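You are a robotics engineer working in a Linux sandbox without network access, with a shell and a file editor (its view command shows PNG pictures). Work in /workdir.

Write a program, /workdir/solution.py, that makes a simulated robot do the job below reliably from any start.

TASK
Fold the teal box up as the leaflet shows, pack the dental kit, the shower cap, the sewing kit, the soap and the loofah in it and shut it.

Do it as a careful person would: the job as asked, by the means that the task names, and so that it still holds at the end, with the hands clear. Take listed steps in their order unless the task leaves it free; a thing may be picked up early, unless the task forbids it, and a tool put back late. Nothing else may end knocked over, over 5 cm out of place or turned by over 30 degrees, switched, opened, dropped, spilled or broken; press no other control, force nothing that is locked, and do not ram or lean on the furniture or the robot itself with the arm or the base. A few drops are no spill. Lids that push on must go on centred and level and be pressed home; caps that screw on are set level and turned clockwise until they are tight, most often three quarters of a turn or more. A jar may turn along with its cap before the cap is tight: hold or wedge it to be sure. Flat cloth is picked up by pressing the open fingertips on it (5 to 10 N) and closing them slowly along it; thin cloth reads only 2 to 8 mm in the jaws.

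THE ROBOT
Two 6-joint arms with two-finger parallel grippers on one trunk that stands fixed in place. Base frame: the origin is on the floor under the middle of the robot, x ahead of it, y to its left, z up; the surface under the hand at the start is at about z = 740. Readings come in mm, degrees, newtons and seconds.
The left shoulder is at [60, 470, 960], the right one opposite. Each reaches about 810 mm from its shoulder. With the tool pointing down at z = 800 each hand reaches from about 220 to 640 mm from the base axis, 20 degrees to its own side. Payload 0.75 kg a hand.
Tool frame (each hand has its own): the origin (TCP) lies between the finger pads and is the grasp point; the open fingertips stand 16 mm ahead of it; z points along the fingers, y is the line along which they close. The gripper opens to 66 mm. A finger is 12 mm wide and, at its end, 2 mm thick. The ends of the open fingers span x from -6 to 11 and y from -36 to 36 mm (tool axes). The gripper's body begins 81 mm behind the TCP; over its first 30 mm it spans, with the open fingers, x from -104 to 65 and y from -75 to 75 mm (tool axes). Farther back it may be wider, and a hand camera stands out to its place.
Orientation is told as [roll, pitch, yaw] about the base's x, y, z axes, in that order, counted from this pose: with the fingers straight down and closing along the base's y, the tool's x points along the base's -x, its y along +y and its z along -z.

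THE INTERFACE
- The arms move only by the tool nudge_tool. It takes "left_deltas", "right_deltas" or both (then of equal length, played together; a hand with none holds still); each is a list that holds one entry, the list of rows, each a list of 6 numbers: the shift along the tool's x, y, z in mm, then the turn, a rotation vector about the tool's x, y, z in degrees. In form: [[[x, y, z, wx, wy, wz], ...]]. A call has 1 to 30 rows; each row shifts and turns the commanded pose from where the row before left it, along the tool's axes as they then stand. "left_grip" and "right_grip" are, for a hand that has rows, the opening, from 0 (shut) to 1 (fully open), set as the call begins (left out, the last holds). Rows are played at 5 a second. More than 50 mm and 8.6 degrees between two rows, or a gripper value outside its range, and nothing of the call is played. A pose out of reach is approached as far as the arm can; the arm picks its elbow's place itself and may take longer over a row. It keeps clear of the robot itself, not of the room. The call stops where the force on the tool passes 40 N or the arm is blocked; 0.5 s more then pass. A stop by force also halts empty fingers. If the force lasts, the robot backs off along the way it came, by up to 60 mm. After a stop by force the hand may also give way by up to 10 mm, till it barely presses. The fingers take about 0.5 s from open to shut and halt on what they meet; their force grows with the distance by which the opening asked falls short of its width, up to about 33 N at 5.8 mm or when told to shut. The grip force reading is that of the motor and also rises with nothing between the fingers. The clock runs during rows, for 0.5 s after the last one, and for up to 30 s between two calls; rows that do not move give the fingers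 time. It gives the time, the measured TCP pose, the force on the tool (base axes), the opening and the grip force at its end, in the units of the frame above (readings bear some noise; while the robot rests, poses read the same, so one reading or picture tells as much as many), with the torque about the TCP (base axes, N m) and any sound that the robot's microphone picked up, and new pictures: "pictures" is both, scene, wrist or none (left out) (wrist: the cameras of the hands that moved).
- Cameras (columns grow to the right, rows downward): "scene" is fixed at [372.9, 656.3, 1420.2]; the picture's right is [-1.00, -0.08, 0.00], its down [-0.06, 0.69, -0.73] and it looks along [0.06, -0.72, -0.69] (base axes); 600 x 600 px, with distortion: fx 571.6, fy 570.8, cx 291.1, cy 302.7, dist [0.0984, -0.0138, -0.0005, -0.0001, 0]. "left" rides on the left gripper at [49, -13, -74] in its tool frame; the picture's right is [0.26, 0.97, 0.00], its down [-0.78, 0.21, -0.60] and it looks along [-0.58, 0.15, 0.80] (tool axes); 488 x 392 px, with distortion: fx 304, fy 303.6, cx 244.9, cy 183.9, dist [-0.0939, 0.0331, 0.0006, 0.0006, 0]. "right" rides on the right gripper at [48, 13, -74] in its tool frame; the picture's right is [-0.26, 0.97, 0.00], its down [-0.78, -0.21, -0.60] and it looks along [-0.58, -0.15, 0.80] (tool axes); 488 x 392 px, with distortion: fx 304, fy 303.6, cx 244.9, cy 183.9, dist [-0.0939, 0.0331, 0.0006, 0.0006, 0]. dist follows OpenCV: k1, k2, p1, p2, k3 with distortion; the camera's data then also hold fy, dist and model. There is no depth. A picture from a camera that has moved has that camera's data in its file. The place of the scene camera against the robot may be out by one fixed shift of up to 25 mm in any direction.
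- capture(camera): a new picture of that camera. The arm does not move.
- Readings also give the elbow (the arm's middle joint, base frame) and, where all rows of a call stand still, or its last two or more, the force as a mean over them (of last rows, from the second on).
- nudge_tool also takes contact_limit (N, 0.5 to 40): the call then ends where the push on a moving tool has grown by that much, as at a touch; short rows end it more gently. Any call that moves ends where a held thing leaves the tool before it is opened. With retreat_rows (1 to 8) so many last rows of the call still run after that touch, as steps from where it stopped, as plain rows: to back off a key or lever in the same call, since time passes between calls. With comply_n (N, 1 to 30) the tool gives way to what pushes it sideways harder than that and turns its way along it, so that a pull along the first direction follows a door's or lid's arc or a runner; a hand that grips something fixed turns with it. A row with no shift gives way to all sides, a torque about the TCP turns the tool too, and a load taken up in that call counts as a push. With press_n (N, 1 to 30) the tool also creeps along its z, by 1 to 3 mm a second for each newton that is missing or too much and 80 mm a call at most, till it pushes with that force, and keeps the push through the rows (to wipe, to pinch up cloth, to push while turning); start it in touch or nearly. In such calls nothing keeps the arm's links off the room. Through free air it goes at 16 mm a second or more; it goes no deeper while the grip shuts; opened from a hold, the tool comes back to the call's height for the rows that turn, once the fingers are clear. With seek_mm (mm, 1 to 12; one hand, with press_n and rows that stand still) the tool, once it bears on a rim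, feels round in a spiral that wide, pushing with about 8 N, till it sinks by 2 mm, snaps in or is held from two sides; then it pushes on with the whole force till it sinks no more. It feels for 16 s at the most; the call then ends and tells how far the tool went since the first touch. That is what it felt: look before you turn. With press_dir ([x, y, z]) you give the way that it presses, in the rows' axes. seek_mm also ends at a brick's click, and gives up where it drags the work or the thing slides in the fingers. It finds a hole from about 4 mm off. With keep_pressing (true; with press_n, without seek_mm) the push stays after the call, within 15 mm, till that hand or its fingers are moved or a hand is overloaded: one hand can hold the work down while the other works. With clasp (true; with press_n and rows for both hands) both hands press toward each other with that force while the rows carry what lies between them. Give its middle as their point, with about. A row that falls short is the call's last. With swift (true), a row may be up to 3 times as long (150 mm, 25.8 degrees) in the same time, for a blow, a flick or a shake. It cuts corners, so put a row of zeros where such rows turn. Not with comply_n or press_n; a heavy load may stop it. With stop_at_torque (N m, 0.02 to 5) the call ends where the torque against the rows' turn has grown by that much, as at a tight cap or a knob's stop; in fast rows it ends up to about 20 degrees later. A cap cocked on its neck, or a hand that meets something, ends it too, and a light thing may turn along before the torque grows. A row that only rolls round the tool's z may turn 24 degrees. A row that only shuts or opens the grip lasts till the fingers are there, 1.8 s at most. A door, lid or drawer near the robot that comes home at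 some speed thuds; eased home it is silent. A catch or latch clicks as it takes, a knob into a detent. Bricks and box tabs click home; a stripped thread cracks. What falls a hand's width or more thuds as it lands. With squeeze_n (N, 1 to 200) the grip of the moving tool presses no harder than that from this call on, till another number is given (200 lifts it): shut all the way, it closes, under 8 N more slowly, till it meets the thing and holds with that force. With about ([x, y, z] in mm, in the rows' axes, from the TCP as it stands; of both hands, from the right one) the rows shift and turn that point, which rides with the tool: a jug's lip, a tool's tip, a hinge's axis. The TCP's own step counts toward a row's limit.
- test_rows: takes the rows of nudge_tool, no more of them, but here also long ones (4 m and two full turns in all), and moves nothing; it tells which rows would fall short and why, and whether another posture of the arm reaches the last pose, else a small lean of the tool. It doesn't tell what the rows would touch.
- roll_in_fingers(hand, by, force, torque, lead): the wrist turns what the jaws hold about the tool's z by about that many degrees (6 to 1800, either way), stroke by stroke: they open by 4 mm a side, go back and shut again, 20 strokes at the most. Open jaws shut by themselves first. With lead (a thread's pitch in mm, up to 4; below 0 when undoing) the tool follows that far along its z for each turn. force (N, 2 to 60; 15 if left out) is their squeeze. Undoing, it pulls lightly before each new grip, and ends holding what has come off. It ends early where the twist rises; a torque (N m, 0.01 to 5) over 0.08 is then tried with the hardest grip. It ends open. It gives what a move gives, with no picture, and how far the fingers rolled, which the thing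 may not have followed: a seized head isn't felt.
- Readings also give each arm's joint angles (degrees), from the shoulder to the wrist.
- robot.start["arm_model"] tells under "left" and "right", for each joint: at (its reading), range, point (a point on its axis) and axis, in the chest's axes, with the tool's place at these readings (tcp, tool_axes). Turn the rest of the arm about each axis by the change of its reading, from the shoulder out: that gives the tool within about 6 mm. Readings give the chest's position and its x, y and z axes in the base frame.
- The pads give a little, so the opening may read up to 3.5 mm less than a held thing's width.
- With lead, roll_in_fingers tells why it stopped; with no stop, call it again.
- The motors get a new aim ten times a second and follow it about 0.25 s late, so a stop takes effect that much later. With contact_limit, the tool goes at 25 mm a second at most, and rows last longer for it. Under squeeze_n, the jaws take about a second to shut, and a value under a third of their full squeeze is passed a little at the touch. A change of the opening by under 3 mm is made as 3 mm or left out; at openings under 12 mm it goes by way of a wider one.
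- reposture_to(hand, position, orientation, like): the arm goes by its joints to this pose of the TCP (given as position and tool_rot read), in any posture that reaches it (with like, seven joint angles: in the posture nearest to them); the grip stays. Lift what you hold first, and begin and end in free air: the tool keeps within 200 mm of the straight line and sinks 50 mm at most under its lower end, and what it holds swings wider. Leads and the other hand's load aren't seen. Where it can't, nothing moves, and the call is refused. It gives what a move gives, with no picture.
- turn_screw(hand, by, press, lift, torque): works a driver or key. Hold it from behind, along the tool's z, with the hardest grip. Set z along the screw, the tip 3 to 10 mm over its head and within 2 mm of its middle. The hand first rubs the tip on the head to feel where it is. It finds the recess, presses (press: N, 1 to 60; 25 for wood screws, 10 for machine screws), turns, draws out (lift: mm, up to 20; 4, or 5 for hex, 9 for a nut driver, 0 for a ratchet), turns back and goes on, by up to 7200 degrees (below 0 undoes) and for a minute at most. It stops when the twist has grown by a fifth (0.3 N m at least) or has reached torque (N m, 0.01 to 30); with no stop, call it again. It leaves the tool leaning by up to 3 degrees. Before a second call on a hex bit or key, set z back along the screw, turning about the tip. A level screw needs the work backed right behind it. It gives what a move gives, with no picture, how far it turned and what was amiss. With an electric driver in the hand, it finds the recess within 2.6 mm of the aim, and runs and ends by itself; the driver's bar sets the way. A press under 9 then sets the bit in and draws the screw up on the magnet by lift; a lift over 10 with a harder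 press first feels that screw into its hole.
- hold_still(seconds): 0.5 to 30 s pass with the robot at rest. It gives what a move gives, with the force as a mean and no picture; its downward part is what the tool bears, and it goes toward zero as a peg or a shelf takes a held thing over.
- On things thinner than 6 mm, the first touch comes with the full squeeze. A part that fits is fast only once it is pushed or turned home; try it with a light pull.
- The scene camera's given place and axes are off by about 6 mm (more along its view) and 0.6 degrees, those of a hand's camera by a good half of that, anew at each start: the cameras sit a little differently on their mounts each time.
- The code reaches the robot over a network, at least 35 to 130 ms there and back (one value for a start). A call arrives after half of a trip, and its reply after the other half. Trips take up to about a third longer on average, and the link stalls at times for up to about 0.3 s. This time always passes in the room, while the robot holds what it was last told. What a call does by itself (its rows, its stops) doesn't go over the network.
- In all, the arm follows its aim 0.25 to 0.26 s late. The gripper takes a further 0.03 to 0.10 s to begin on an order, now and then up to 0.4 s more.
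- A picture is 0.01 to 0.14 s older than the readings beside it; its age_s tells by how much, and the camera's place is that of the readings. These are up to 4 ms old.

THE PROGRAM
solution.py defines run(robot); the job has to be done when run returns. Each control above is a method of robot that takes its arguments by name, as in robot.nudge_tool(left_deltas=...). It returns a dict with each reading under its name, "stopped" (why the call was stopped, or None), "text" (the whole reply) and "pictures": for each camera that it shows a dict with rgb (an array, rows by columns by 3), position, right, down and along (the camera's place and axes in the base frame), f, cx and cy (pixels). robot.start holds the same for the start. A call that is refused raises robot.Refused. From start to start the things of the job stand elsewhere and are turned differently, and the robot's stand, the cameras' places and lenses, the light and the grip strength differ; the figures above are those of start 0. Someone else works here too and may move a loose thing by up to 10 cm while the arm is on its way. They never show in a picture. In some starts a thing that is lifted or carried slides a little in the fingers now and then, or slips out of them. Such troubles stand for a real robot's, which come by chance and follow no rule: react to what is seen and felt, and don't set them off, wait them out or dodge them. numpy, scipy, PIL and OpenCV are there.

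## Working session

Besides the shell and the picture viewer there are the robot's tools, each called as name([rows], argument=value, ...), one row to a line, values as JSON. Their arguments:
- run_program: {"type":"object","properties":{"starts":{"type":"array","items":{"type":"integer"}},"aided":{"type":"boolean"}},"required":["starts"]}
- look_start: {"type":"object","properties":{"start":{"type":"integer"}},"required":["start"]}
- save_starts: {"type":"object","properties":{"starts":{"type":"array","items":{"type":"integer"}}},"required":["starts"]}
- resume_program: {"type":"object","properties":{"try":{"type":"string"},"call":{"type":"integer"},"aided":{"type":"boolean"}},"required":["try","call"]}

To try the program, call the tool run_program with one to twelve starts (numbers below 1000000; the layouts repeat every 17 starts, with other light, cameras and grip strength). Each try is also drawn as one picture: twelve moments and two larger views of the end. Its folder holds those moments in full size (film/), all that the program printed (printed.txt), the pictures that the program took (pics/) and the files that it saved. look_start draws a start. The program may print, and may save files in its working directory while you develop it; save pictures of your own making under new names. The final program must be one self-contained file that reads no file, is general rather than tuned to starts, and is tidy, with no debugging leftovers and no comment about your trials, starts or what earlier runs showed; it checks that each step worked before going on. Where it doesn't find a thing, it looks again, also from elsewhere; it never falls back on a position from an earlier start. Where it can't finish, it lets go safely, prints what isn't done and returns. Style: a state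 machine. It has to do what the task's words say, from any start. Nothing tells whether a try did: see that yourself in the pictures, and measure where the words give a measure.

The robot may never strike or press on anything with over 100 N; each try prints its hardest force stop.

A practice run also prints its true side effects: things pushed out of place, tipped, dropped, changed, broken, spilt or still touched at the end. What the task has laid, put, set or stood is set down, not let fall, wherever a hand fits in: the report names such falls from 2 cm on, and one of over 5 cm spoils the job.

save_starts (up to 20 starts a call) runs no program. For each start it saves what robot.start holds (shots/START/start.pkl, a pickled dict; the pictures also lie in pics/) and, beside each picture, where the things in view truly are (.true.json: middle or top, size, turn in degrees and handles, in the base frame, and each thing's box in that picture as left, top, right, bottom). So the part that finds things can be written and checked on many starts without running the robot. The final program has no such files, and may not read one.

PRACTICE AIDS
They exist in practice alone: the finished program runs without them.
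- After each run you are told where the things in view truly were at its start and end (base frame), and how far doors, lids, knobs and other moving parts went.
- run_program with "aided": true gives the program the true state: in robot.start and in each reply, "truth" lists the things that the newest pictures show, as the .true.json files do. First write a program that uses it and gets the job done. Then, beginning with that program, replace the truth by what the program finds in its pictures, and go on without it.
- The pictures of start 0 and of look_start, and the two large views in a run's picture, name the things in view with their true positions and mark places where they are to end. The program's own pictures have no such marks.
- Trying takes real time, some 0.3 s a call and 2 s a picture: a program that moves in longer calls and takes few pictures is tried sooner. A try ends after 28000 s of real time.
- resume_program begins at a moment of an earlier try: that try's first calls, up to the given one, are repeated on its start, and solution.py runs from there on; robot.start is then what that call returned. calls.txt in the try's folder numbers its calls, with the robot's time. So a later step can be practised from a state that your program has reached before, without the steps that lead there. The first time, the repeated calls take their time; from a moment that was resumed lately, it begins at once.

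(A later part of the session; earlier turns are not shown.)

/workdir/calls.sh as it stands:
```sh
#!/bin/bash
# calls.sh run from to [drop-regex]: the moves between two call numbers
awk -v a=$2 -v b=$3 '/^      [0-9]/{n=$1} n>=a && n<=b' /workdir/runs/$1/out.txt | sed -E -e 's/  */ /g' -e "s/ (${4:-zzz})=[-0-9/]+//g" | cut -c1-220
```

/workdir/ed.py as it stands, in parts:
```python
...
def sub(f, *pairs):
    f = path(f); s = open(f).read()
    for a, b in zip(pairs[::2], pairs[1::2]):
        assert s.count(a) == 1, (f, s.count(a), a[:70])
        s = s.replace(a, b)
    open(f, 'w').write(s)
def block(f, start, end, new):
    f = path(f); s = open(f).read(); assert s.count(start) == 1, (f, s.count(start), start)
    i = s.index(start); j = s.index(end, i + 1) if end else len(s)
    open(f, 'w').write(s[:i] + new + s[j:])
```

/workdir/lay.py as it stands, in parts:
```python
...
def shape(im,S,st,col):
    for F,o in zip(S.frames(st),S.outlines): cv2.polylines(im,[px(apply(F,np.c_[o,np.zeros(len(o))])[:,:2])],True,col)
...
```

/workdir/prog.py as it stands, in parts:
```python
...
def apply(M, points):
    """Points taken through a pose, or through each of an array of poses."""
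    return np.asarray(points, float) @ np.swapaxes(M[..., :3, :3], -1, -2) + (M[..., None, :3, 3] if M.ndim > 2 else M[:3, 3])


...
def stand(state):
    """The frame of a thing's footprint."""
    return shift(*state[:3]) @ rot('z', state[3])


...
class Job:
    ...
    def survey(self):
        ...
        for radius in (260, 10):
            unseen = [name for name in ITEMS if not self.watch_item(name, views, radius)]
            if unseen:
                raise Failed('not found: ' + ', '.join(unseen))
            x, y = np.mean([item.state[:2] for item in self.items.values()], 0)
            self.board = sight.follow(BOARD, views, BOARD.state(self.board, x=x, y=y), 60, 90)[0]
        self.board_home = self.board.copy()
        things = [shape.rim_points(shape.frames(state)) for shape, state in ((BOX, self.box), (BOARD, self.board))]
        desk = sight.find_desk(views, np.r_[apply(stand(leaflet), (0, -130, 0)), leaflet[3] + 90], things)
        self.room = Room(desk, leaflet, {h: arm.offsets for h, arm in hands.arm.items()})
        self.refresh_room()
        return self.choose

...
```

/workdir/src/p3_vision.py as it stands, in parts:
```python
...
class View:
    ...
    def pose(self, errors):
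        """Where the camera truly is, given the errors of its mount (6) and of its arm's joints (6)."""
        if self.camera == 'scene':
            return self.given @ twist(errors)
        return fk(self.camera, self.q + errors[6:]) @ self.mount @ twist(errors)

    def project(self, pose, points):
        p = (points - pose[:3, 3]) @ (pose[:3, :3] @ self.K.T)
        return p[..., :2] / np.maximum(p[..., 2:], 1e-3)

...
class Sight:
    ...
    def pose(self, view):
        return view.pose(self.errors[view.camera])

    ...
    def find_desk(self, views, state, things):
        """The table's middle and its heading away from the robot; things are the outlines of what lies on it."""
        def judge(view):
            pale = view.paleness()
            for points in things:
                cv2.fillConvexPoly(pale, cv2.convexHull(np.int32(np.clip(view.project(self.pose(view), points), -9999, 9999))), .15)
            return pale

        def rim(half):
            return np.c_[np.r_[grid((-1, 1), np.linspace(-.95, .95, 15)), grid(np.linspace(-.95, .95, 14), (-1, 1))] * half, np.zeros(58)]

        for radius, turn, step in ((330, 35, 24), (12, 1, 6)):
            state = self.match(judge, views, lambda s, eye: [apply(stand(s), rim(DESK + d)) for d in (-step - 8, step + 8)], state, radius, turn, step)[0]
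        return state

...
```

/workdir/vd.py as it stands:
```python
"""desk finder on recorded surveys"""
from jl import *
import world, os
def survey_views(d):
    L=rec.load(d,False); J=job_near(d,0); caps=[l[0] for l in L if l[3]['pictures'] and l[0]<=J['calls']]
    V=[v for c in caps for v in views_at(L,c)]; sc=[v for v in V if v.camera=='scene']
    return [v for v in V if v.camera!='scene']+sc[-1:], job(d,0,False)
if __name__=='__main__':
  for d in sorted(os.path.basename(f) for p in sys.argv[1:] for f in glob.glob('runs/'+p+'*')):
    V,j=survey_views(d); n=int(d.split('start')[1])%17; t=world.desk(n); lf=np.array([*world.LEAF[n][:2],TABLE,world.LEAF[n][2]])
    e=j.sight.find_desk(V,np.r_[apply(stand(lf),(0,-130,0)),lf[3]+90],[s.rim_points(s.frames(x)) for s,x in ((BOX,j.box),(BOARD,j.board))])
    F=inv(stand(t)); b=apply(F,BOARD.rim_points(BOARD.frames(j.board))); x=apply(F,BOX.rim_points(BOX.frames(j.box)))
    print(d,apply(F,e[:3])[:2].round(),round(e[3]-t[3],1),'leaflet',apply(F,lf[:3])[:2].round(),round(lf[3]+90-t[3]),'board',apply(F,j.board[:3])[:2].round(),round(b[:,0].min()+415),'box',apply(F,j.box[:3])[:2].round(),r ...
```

View /workdir/v/a.png

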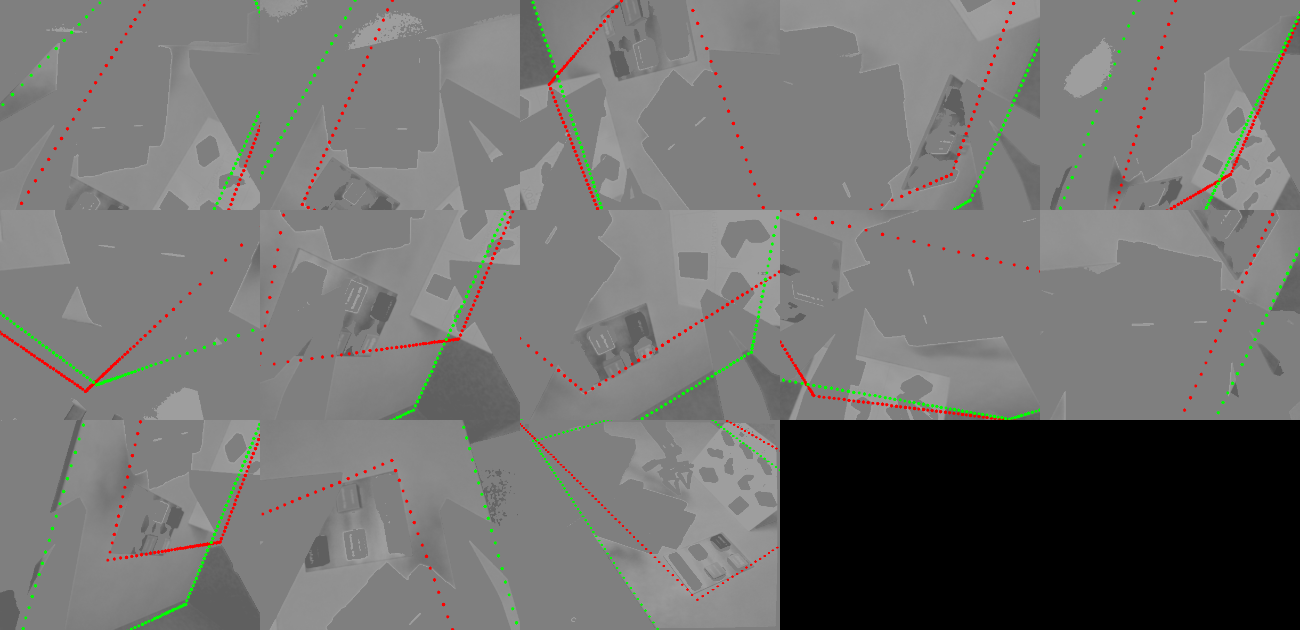

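```bash
cd /workdir && grep -n "paleness" src/*.py && sed -n '/^class View/,/def painted/p' src/p3_vision.py && cat ed.py
```

```text
src/p3_vision.py:60:    def paleness(self):
src/p3_vision.py:149:            pale = view.paleness()
class View:
    """A picture freed of its lens's distortion."""

    def __init__(self, camera, picture, arm=None):
        self.camera = camera
        self.K = np.array([[picture['f'], 0, picture['cx']], [0, picture.get('fy', picture['f']), picture['cy']], [0, 0, 1.]])
        rgb = cv2.undistort(np.ascontiguousarray(picture['rgb']), self.K, np.array(picture.get('dist', np.zeros(5)), float))
        self.rgb = cv2.GaussianBlur(rgb.astype(np.float32), (0, 0), .7)
        self.given = rigid(picture['position'], np.column_stack([picture[k] for k in ('right', 'down', 'along')]))
        if arm:
            self.q, self.mount = arm.q, inv(arm.reported) @ self.given
        self.maps = {}

    def pose(self, errors):
        """Where the camera truly is, given the errors of its mount (6) and of its arm's joints (6)."""
        if self.camera == 'scene':
            return self.given @ twist(errors)
        return fk(self.camera, self.q + errors[6:]) @ self.mount @ twist(errors)

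    def project(self, pose, points):
        p = (points - pose[:3, 3]) @ (pose[:3, :3] @ self.K.T)
        return p[..., :2] / np.maximum(p[..., 2:], 1e-3)

    def painted(self, paint):
import glob
def path(f): return glob.glob('/workdir/src/%s_*.py' % f)[0] if len(f) == 2 else '/workdir/' + f
def sub(f, *pairs):
    f = path(f); s = open(f).read()
    for a, b in zip(pairs[::2], pairs[1::2]):
        assert s.count(a) == 1, (f, s.count(a), a[:70])
        s = s.replace(a, b)
    open(f, 'w').write(s)
def block(f, start, end, new):
    f = path(f); s = open(f).read(); assert s.count(start) == 1, (f, s.count(start), start)
    i = s.index(start); j = s.index(end, i + 1) if end else len(s)
    open(f, 'w').write(s[:i] + new + s[j:])
```

```bash
cd /workdir && cp -r src src_082 && cat > e6.py <<'EOF'
from ed import *
block('p3', '    def paleness', '\n\n', '''    def warmth(self):
        """How yellow each pixel is; not a number on things that are dark or cold in colour."""
        warmth = np.log((self.rgb[..., 0] + 5) / (self.rgb[..., 2] + 5))
        return np.where((self.rgb.max(-1) > 70) & (warmth > 0), warmth, np.nan)''')
block('p3', '''        def judge(view):
            pale''', '        def rim(half)', '''        def covered(view):
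            mask = np.zeros(view.rgb.shape[:2], np.uint8)
            for points in things:
                cv2.fillConvexPoly(mask, cv2.convexHull(np.int32(np.clip(view.project(self.pose(view), points), -9999, 9999))), 1)
            return mask

        def beside(view):
            return view.warmth()[cv2.dilate(covered(view), np.ones((61, 61))) > covered(view)]

        def judge(view):
            """High on the table, and low on walls and floor, which are yellower."""
            table = np.nanmedian(np.concatenate([beside(v) for v in views if v.camera == view.camera]))
            return np.float32(np.where(covered(view), .1, np.nan_to_num(np.clip(table + .15 - view.warmth(), -.25, .15))))

''')
sub('p3', '((330, 35, 24), (12, 1, 6))', '((200, 35, 24), (12, 1, 6))')
sub('p8', "np.r_[apply(stand(leaflet), (0, -130, 0)), leaflet[3] + 90]", "np.r_[(leaflet + box[:4])[:3] / 2, leaflet[3] + 90]")
sub('vd.py', "np.r_[apply(stand(lf),(0,-130,0)),lf[3]+90]", "np.r_[(lf+j.box[:4])[:3]/2,lf[3]+90]", "print(d,apply(F,e[:3])[:2].round(),round(e[3]-t[3],1),", "print(d[4:],apply(F,e[:3])[:2].round(),round(e[3]-t[3],1),end=' | ') or 0 and print(")
EOF
python e6.py && ./build.sh && python vd.py 079 080 082 2>&1 | tail -12; sed -n '/def find_leaflet/,/^$/p' src/p3_vision.py
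```

```text
start0 [-18.  12.] -1.1 | start1 [ 6. -8.] 0.3 | start10 [10. 10.] 1.0 | start13 [17. 26.] -0.5 | start2 [ 15. -14.] -0.0 | start3 [-30.  23.] -1.5 | start6 [15. 13.] -2.1 | start9 [-16.  17.] 0.1 | start19 [ 19. -12.] -1.1 | start21 [-9.  0.] 0.1 | start24 [-4. 26.] 0.6 | start25 [-11.  23.] -0.4 | start28 [ 30. -27.] -0.1 | start29 [-11.  34.] 0.6 | start31 [25.  8.] -1.9 | start32 [14. 12.] 0.1 | start34 [-18.   7.] -2.3 | start37 [-30.  26.] -2.1 | start39 [-20.  -7.] 0.7 | start40 [15. 13.] -2.1 | start43 [-10.  11.] -0.0 | start44 [ 9. -1.] -0.2 | start46 [24. 46.] -3.0 | start50 [-6. 10.] 1.8 |     def find_leaflet(self, views, state, radius, turn):
        face = [apply(LEAFLET_FACE, np.c_[p, np.zeros(len(p))]) for p in (LEAFLET_INK, LEAFLET_PAPER)]
        return self.match(lambda view: view.painted(LEAFLET_PAINT)[1], views, lambda s, eye: [apply(stand(s), p) for p in face], state, radius, turn, 9)
```

```bash
cd /workdir && ./calls.sh 082_start40 302 314 'L|R|lfe|rfe|lbe|rbe|ba' | sed -E 's/ [0-9]+,[0-9]+,[0-9/]+//'; ./calls.sh 082_start44 347 356 'L|R|lfe|rfe|lbe|rbe|ba'| sed -E 's/ [0-9]+,[0-9]+,[0-9/]+//'; ./calls.sh 082_start44 41 46 'lfe|lbe|rbe|ba'| sed -E 's/ R\[.*g0//;s/ [0-9]+,[0-9]+,[0-9/]+//'; ./calls.sh 082_start44 66 71 'lfe|lbe|rbe|ba'| sed -E 's/ R\[.*g0//;s/ [0-9]+,[0-9]+,[0-9/]+//';./calls.sh 082_start34 92 96 'R|rfe|lbe|rbe|ba'| sed -E 's/ R\[.*g0//;s/ [0-9]+,[0-9]+,[0-9/]+//'; ./calls.sh 082_start50 43 48 'lfe|lbe|rbe|ba'| sed -E 's/ R\[.*g0//;s/ [0-9]+,[0-9]+,[0-9/]+//'
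```

```text
 302 L[-16 5 48] e[-1 2 -3] F[4 3 -2] g39 R[-121 -10 4] e[0 0 -2] F[-3 -1 23] g0 fr=90 to=83 in=9
 303 L[-18 2 37] e[0 1 -2] F[4 6 7] g39 R[-121 -10 4] e[0 0 -2] F[2 -1 21] g0 fr=90 to=98 in=20
 STOP stopped in row 3 (left hand): the held thing left the tool; the commanded pose is now the measured one
 304 L[-14 4 25] e[0 0 0] F[0 1 4] g31 R[-121 -10 4] e[0 0 0] F[1 -1 2] g0 fr=90 to=98 in=46
 305 R[-122 -10 4] e[0 0 -2] F[7 -1 8] g0 fr=90 to=98 in=46
 306 L[-15 4 25] e[-1 3 -5] F[-4 -6 -4] g31 R[-122 -10 4] e[-1 0 -2] F[2 1 9] g0 fr=90 to=97 in=46
 307 L[-15 4 5] e[-1 3 0] F[1 1 12] g31 R[-123 -11 4] e[-1 0 -2] F[1 1 9] g0 fr=90 to=98 in=56
 308 L[-13 4 6] e[-3 3 1] F[-6 -5 -1] g25 R[-123 -10 4] e[-1 0 -2] F[2 -1 11] g0 fr=89 to=94 in=66
 309 L[-8 4 6] e[-4 3 1] F[-3 -1 2] g17 R[-123 -11 4] e[-1 -1 -2] F[8 -3 9] g0 fr=89 to=75 in=95
 310 L[-4 3 6] e[-1 2 1] F[-2 -2 -4] g8 R[-123 -11 4] e[-2 -1 -2] F[6 -1 11] g0 fr=90 to=72 in=108
 311 L[-4 -1 8] e[-1 -2 4] F[9 10 8] g10 R[-124 -12 4] e[-2 -2 -1] F[1 -2 13] g0 fr=90 to=75 in=105
 312 L[-4 0 8] e[-1 -1 4] F[9 11 7] g10 R[-124 -12 4] e[-2 -2 -1] F[-1 0 13] g0 fr=90 to=80 in=100 heard: click, click
 313 L[-4 -1 8] e[-1 -2 4] F[9 10 7] g10 R[-124 -12 4] e[-2 -2 -1] F[-1 0 14] g0 fr=90 to=80 in=100
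 314 L[-3 -1 8] e[0 -2 4] F[0 1 0] g30 R[-125 -12 4] e[-3 -2 -2] F[2 0 10] g0 fr=90 to=80 in=99
 347 L[-12 0 3] e[1 1 -2] F[0 0 9] g33 R[-139 -2 6] e[2 -2 0] F[-4 1 24] g0 fr=90 to=98 in=54
 348 L[-8 0 3] e[-1 1 -2] F[-5 -6 -5] g24 R[-139 -2 6] e[2 -2 0] F[-3 1 26] g0 fr=89 to=92 in=69
 STOP stopped in row 3 (left hand): the held thing left the tool; the commanded pose is now the measured one
 349 L[-1 0 3] e[0 0 0] F[1 2 2] g12 R[-139 -1 7] e[0 0 0] F[2 0 3] g0 fr=90 to=70 in=107
 350 R[-143 -1 6] e[-1 0 1] F[14 -3 12] g0 fr=90 to=70 in=107
 351 L[-3 1 3] e[0 1 -2] F[0 1 -6] g12 R[-143 0 6] e[-2 0 0] F[12 -3 13] g0 fr=90 to=70 in=107
 352 L[-3 1 4] e[-1 1 -1] F[-5 -6 -2] g8 R[-144 0 7] e[-2 0 1] F[8 -3 15] g0 fr=90 to=70 in=110
 353 L[-2 0 7] e[-1 0 3] F[5 11 8] g10 R[-145 -1 7] e[-3 -1 1] F[1 0 18] g0 fr=90 to=80 in=101 heard: click, click
 354 L[-2 0 7] e[-1 0 3] F[5 8 8] g10 R[-145 -1 7] e[-3 -1 1] F[1 -1 18] g0 fr=90 to=80 in=101
 355 L[-1 -1 7] e[1 0 3] F[-1 -1 -1] g30 R[-145 -1 6] e[-3 -1 1] F[1 -1 17] g0 fr=90 to=80 in=99
 356 L[-1 -2 83] e[0 -1 3] F[1 0 -4] g30 R[-145 -1 6] e[-3 -1 1] F[2 -1 16] g0 fr=90 to=80 in=99
 41 L[-21 8 47] e[1 1 0] F[8 -5 -1] g66 R=72
 42 L[-52 8 44] e[-3 0 -2] F[3 5 2] g66 R=113
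 43 L[-64 8 39] e[1 0 1] F[1 6 12] g66 R=138 rfe=-4
 44 L[-58 5 34] e[12 -4 7] F[1 11 32] g65 R=143 rfe=-11
 45 L[-59 4 33] e[11 -4 5] F[2 7 26] g65 R=148 rfe=-25
 46 L[-22 6 46] e[2 -1 -1] F[-1 4 2] g66 R=83 rfe=-9
 66 L[-58 10 44] e[-8 3 -2] F[1 4 3] g66 R=127 rfe=-9
 67 L[-65 9 39] e[0 1 2] F[2 8 16] g66 R=144 rfe=-14
 STOP stopped in row 3 (left hand): the force on the tool passed its limit at 43 N (the readings are from after the stop); the commanded pose is now the measured one
 68 L[-62 7 39] e[0 0 0] F[3 -1 4] g66 R=145 rfe=-23
 69 R=144 rfe=-21
 70 L[-63 7 36] e[8 -1 9] F[2 12 37] g64 R=150 rfe=-32
 71 L[-26 8 46] e[-2 1 -1] F[-3 5 2] g66 R=88 rfe=-14
 92 L[-56 10 40] e[-7 4 -5] F[4 0 3] g66 L=123
 93 L[-63 11 38] e[2 4 1] F[-3 4 12] g66 L=138 lfe=-3
 94 L[-59 10 34] e[10 3 9] F[-5 4 28] g64 L=142 lfe=-10
 95 L[-61 10 32] e[9 3 7] F[-5 5 25] g64 L=147 lfe=-24
 96 L[-25 7 44] e[-1 2 -2] F[-9 4 2] g66 L=83 lfe=-9
 43 L[-51 -10 44] e[-2 -2 -2] F[3 -5 4] g66 R=118
 44 L[-62 -11 39] e[2 -2 1] F[5 -2 15] g66 R=141 rfe=-11
 STOP stopped in row 3 (left hand): the force on the tool passed its limit at 50 N (the readings are from after the stop); the commanded pose is now the measured one
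 45 L[-65 -12 35] e[0 0 0] F[0 2 5] g66 R=151 rfe=-47
 46 R=150 rfe=-44
 47 L[-68 -11 29] e[1 -2 2] F[2 -1 26] g65 R=161 rfe=-79
 48 L[-23 -8 46] e[0 -1 0] F[-2 -6 -5] g66 R=90 rfe=-38
```

```bash
cd /workdir && cat src/p2_shapes.py | sed -n '1,165p'
```

```text
# ------------------------------------------------------------------ the things

class Shape:
    """Convex slabs on hinges. Each part: (parent, hinge point and heading, outline when all lie flat).

    A state holds x, y, z, yaw, the tilt about the first hinge, and one angle for each hinged part.
    """

    def __init__(self, paint, thick, parts):
        self.paint, self.thick, self.names = paint, thick, list(parts)
        self.parents = [self.names.index(p) if p else None for p, _, _ in parts.values()]
        self.hinges = np.array([shift(x, y, thick / 2) @ rot('z', a) for _, (x, y, a), _ in parts.values()])
        self.unhinge = inv(self.hinges)
        self.outlines = [cv2.convexHull(np.float32(o))[:, 0].astype(float) for _, _, o in parts.values()]
        self.sides = np.zeros((len(parts), max(map(len, self.outlines)), 3))
        rim = []
        for k, outline in enumerate(self.outlines):
            for i, (a, b) in enumerate(zip(outline, np.roll(outline, -1, 0))):
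                length = norm(b - a)
                out = np.array([b[1] - a[1], a[0] - b[0]]) / length
                self.sides[k, i] = *out, -out @ a
                n = int((length - 4) / min(8, np.ptp(outline, axis=0).max() / 12))
                rim += [[k, *(a + (b - a) * t), z, *out, 0] for t in (np.arange(n) + 1) / (n + 1) for z in (0, thick)]
        rim = np.array(rim)
        self.part, self.rim, self.outward = rim[:, 0].astype(int), rim[:, 1:4], rim[:, 4:]

    def index(self, name):
        """Where a state holds this value or the angle of this part."""
        return (['x', 'y', 'z', 'yaw', 'tilt'] + self.names[1:]).index(name)

    def state(self, base=None, **values):
        s = np.r_[0, 0, TABLE, np.zeros(len(self.names) + 1)] if base is None else base.copy()
        for name, value in values.items():
            s[self.index(name)] = value
        return s

    def modes(self, **sigmas):
        """Ways in which a state may be off, each by its own amount."""
        return [self.state(0 * self.state(), **{name: sigma}) for name, sigma in sigmas.items()]

    def frames(self, state):
        """For each part, the pose that takes it from the flat pattern to its place."""
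        F = self.hinges @ rot('y', -state[4:]) @ self.unhinge
        F[0] = stand(state) @ F[0]
        for k, parent in enumerate(self.parents[1:], 1):
            F[k] = F[parent] @ F[k]
        return F

    def crease(self, state, name):
        """The frame of a part's crease: on the parent's lower face, x across it and out, z up."""
        k = self.names.index(name)
        return self.frames(state)[self.parents[k]] @ self.hinges[k] @ shift(z=-self.thick / 2)

    def blocks(self, state, skip=()):
        return [(F @ shift(*(o.min(0) + o.max(0)) / 2, self.thick / 2), np.r_[np.ptp(o, axis=0), self.thick] / 2)
                for F, o, name in zip(self.frames(state), self.outlines, self.names) if name not in skip]

    def bears(self, state, point):
        """Whether a point lies over the first part."""
        return (abs(apply(inv(stand(state)), point)[:2]) < self.outlines[0].max(0)).all()

    def rim_points(self, frames):
        return np.einsum('nij,nj->ni', frames[self.part, :3, :3], self.rim) + frames[self.part, :3, 3]

    def covers(self, frames, eye, rays, within=np.inf):
        """Which of the rays from the eye meet the shape, within so many of their lengths."""
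        start = np.einsum('kji,kj->ki', frames[:, :3, :3], eye - frames[:, :3, 3])[:, None]
        way = rays @ frames[:, :3, :3]
        far = (self.thick / 2 - start[..., 2:]) / (way[..., 2:] + 1e-12)
        hit = start + far * way
        hit[..., 2] = 1
        return (((hit @ np.swapaxes(self.sides, 1, 2)).max(-1) <= 0) & (far[..., 0] > 0) & (far[..., 0] < within)).any(0)

    def silhouette(self, frames, eye):
        """The rim points at which the eye sees the paint end: their numbers, and the way out across the line of sight."""
        R, points = frames[self.part, :3, :3], self.rim_points(frames)
        side, face = np.einsum('nij,nj->ni', R, self.outward), R[..., 2] * np.sign(self.rim[:, 2:] - 1e-3)
        sight = points - eye
        n = np.flatnonzero((sight * face).sum(1) <= 0)
        out = across(np.cross(side[n], face[n]), sight[n], side[n])
        free = ~self.covers(frames, eye, sight[n] + 4 * out)
        return n[free], out[free]


def across(edges, sight, sides):
    """Unit vectors square to edges and to the lines of sight, toward the given sides."""
    out = np.cross(edges, sight)
    return out * (np.sign((out * sides).sum(1)) / (norm(out) + 1e-9))[:, None]


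def stand(state):
    """The frame of a thing's footprint."""
    return shift(*state[:3]) @ rot('z', state[3])


def carried(state, old, new):
    """A state that goes along with another thing's move on the table."""
    return np.r_[apply(stand(new) @ inv(stand(old)), state[:3])[:2], state[2], state[3] + new[3] - old[3], state[4:]]


def offset(first, second):
    """About how far (mm) two states of a thing lie from one another."""
    return norm((first - second)[[0, 1, 3]] * [1, 1, 2])


def unplaced(state):
    """A state in the frame of its own footprint."""
    return np.r_[np.zeros(4), state[4:]]


def span(x, y0, y1, x1=None):
    """An outline from y0 to y1 that reaches x to both sides (x1 at the far end)."""
    return [(-x, y0), (x, y0), (x1 or x, y1), (-(x1 or x), y1)]


class Cuboid(Shape):
    def __init__(self, paint, length, width, height):
        super().__init__(paint, height, {'body': (None, (0, 0, 0), span(length / 2, -width / 2, width / 2))})
        self.size = np.array([length, width, height], float)

    def silhouette(self, frames, eye):
        """The foot of the sides that the eye sees and, since these may lie in shadow, the whole rim of the top."""
        sight, side = self.rim_points(frames) - eye, self.outward @ frames[0, :3, :3].T
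        n = np.flatnonzero((self.rim[:, 2] > 0) | ((sight * side).sum(1) < 0))
        return n, across(np.cross(side[n], [0, 0, 1]), sight[n], side[n])


def blank():
    """The box's pattern: x to the right, y toward the lid, the origin under the middle of the base."""
    parts = {'base': (None, (0, 86.5, -90), span(101.5, -86.5, 86.5)),
             'front': ('base', (0, -86.5, -90), span(101.5, -86.5, -137.6)),
             'top': ('front', (0, -137.6, -90), span(98.5, -137.6, -144.4)),
             'inner': ('top', (0, -144.4, -90), span(98.5, -144.4, -194.3, 96.5)),
             'back': ('base', (0, 86.5, 90), span(101.5, 86.5, 137.6)),
             'lid': ('back', (0, 137.6, 90), span(97.5, 137.6, 300.7)),
             'flap': ('lid', (0, 300.7, 90), span(92, 300.7, 344, 80))}
    for name, s in (('right', 1), ('left', -1)):
        parts[name] = ('base', (101.5 * s, 0, 90 - 90 * s), [(x * s, y) for x in (101.5, 153) for y in (-83, 83)])
        for end, e in (('front', -1), ('back', 1)):
            outline = ((104.5, 83), (151, 83), (151, 122), (141, 143), (104.5, 143))
            parts[f'{name}_{end}_ear'] = (name, (101.5 * s, 83 * e, 90 * e), [(x * s, y * e) for x, y in outline])
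        outline = ((97, 143), (105, 144), (118, 156), (131, 173), (140.3, 190), (140.3, 277), (97, 294.5))
        parts[f'{name}_wing'] = ('lid', (97 * s, 233, 90 - 90 * s), [(x * s, y) for x, y in outline])
    return Shape(Paint(183, 22, .22, False), 3., parts)


def bends(state, locked):
    """The ways in which the creases of the box in this state may be off."""
    bent = {name: 8 for name in BOX.names[1:]
            if name not in locked and abs(state[BOX.index(name.split('_')[0] if 'ear' in name else name)]) > 5}
    linked = []
    if 20 < state[BOX.index('top')] + state[BOX.index('inner')] < 140:
        linked.append(BOX.modes(top=15, inner=-15))
    if state[4]:
        linked.append(BOX.modes(tilt=bent.pop('back', 8), back=8))
    elif 'back' in bent:
        bent.setdefault('lid', 3)
    return BOX.modes(**bent) + list(map(sum, linked))


# A hue, how far it may be off, the least saturation, and whether it is a small glossy pack's.
Paint = namedtuple('Paint', 'hue slack saturation glossy', defaults=[True])

BOX = blank()
BOARD = Cuboid(None, 180, 240, 8)
```

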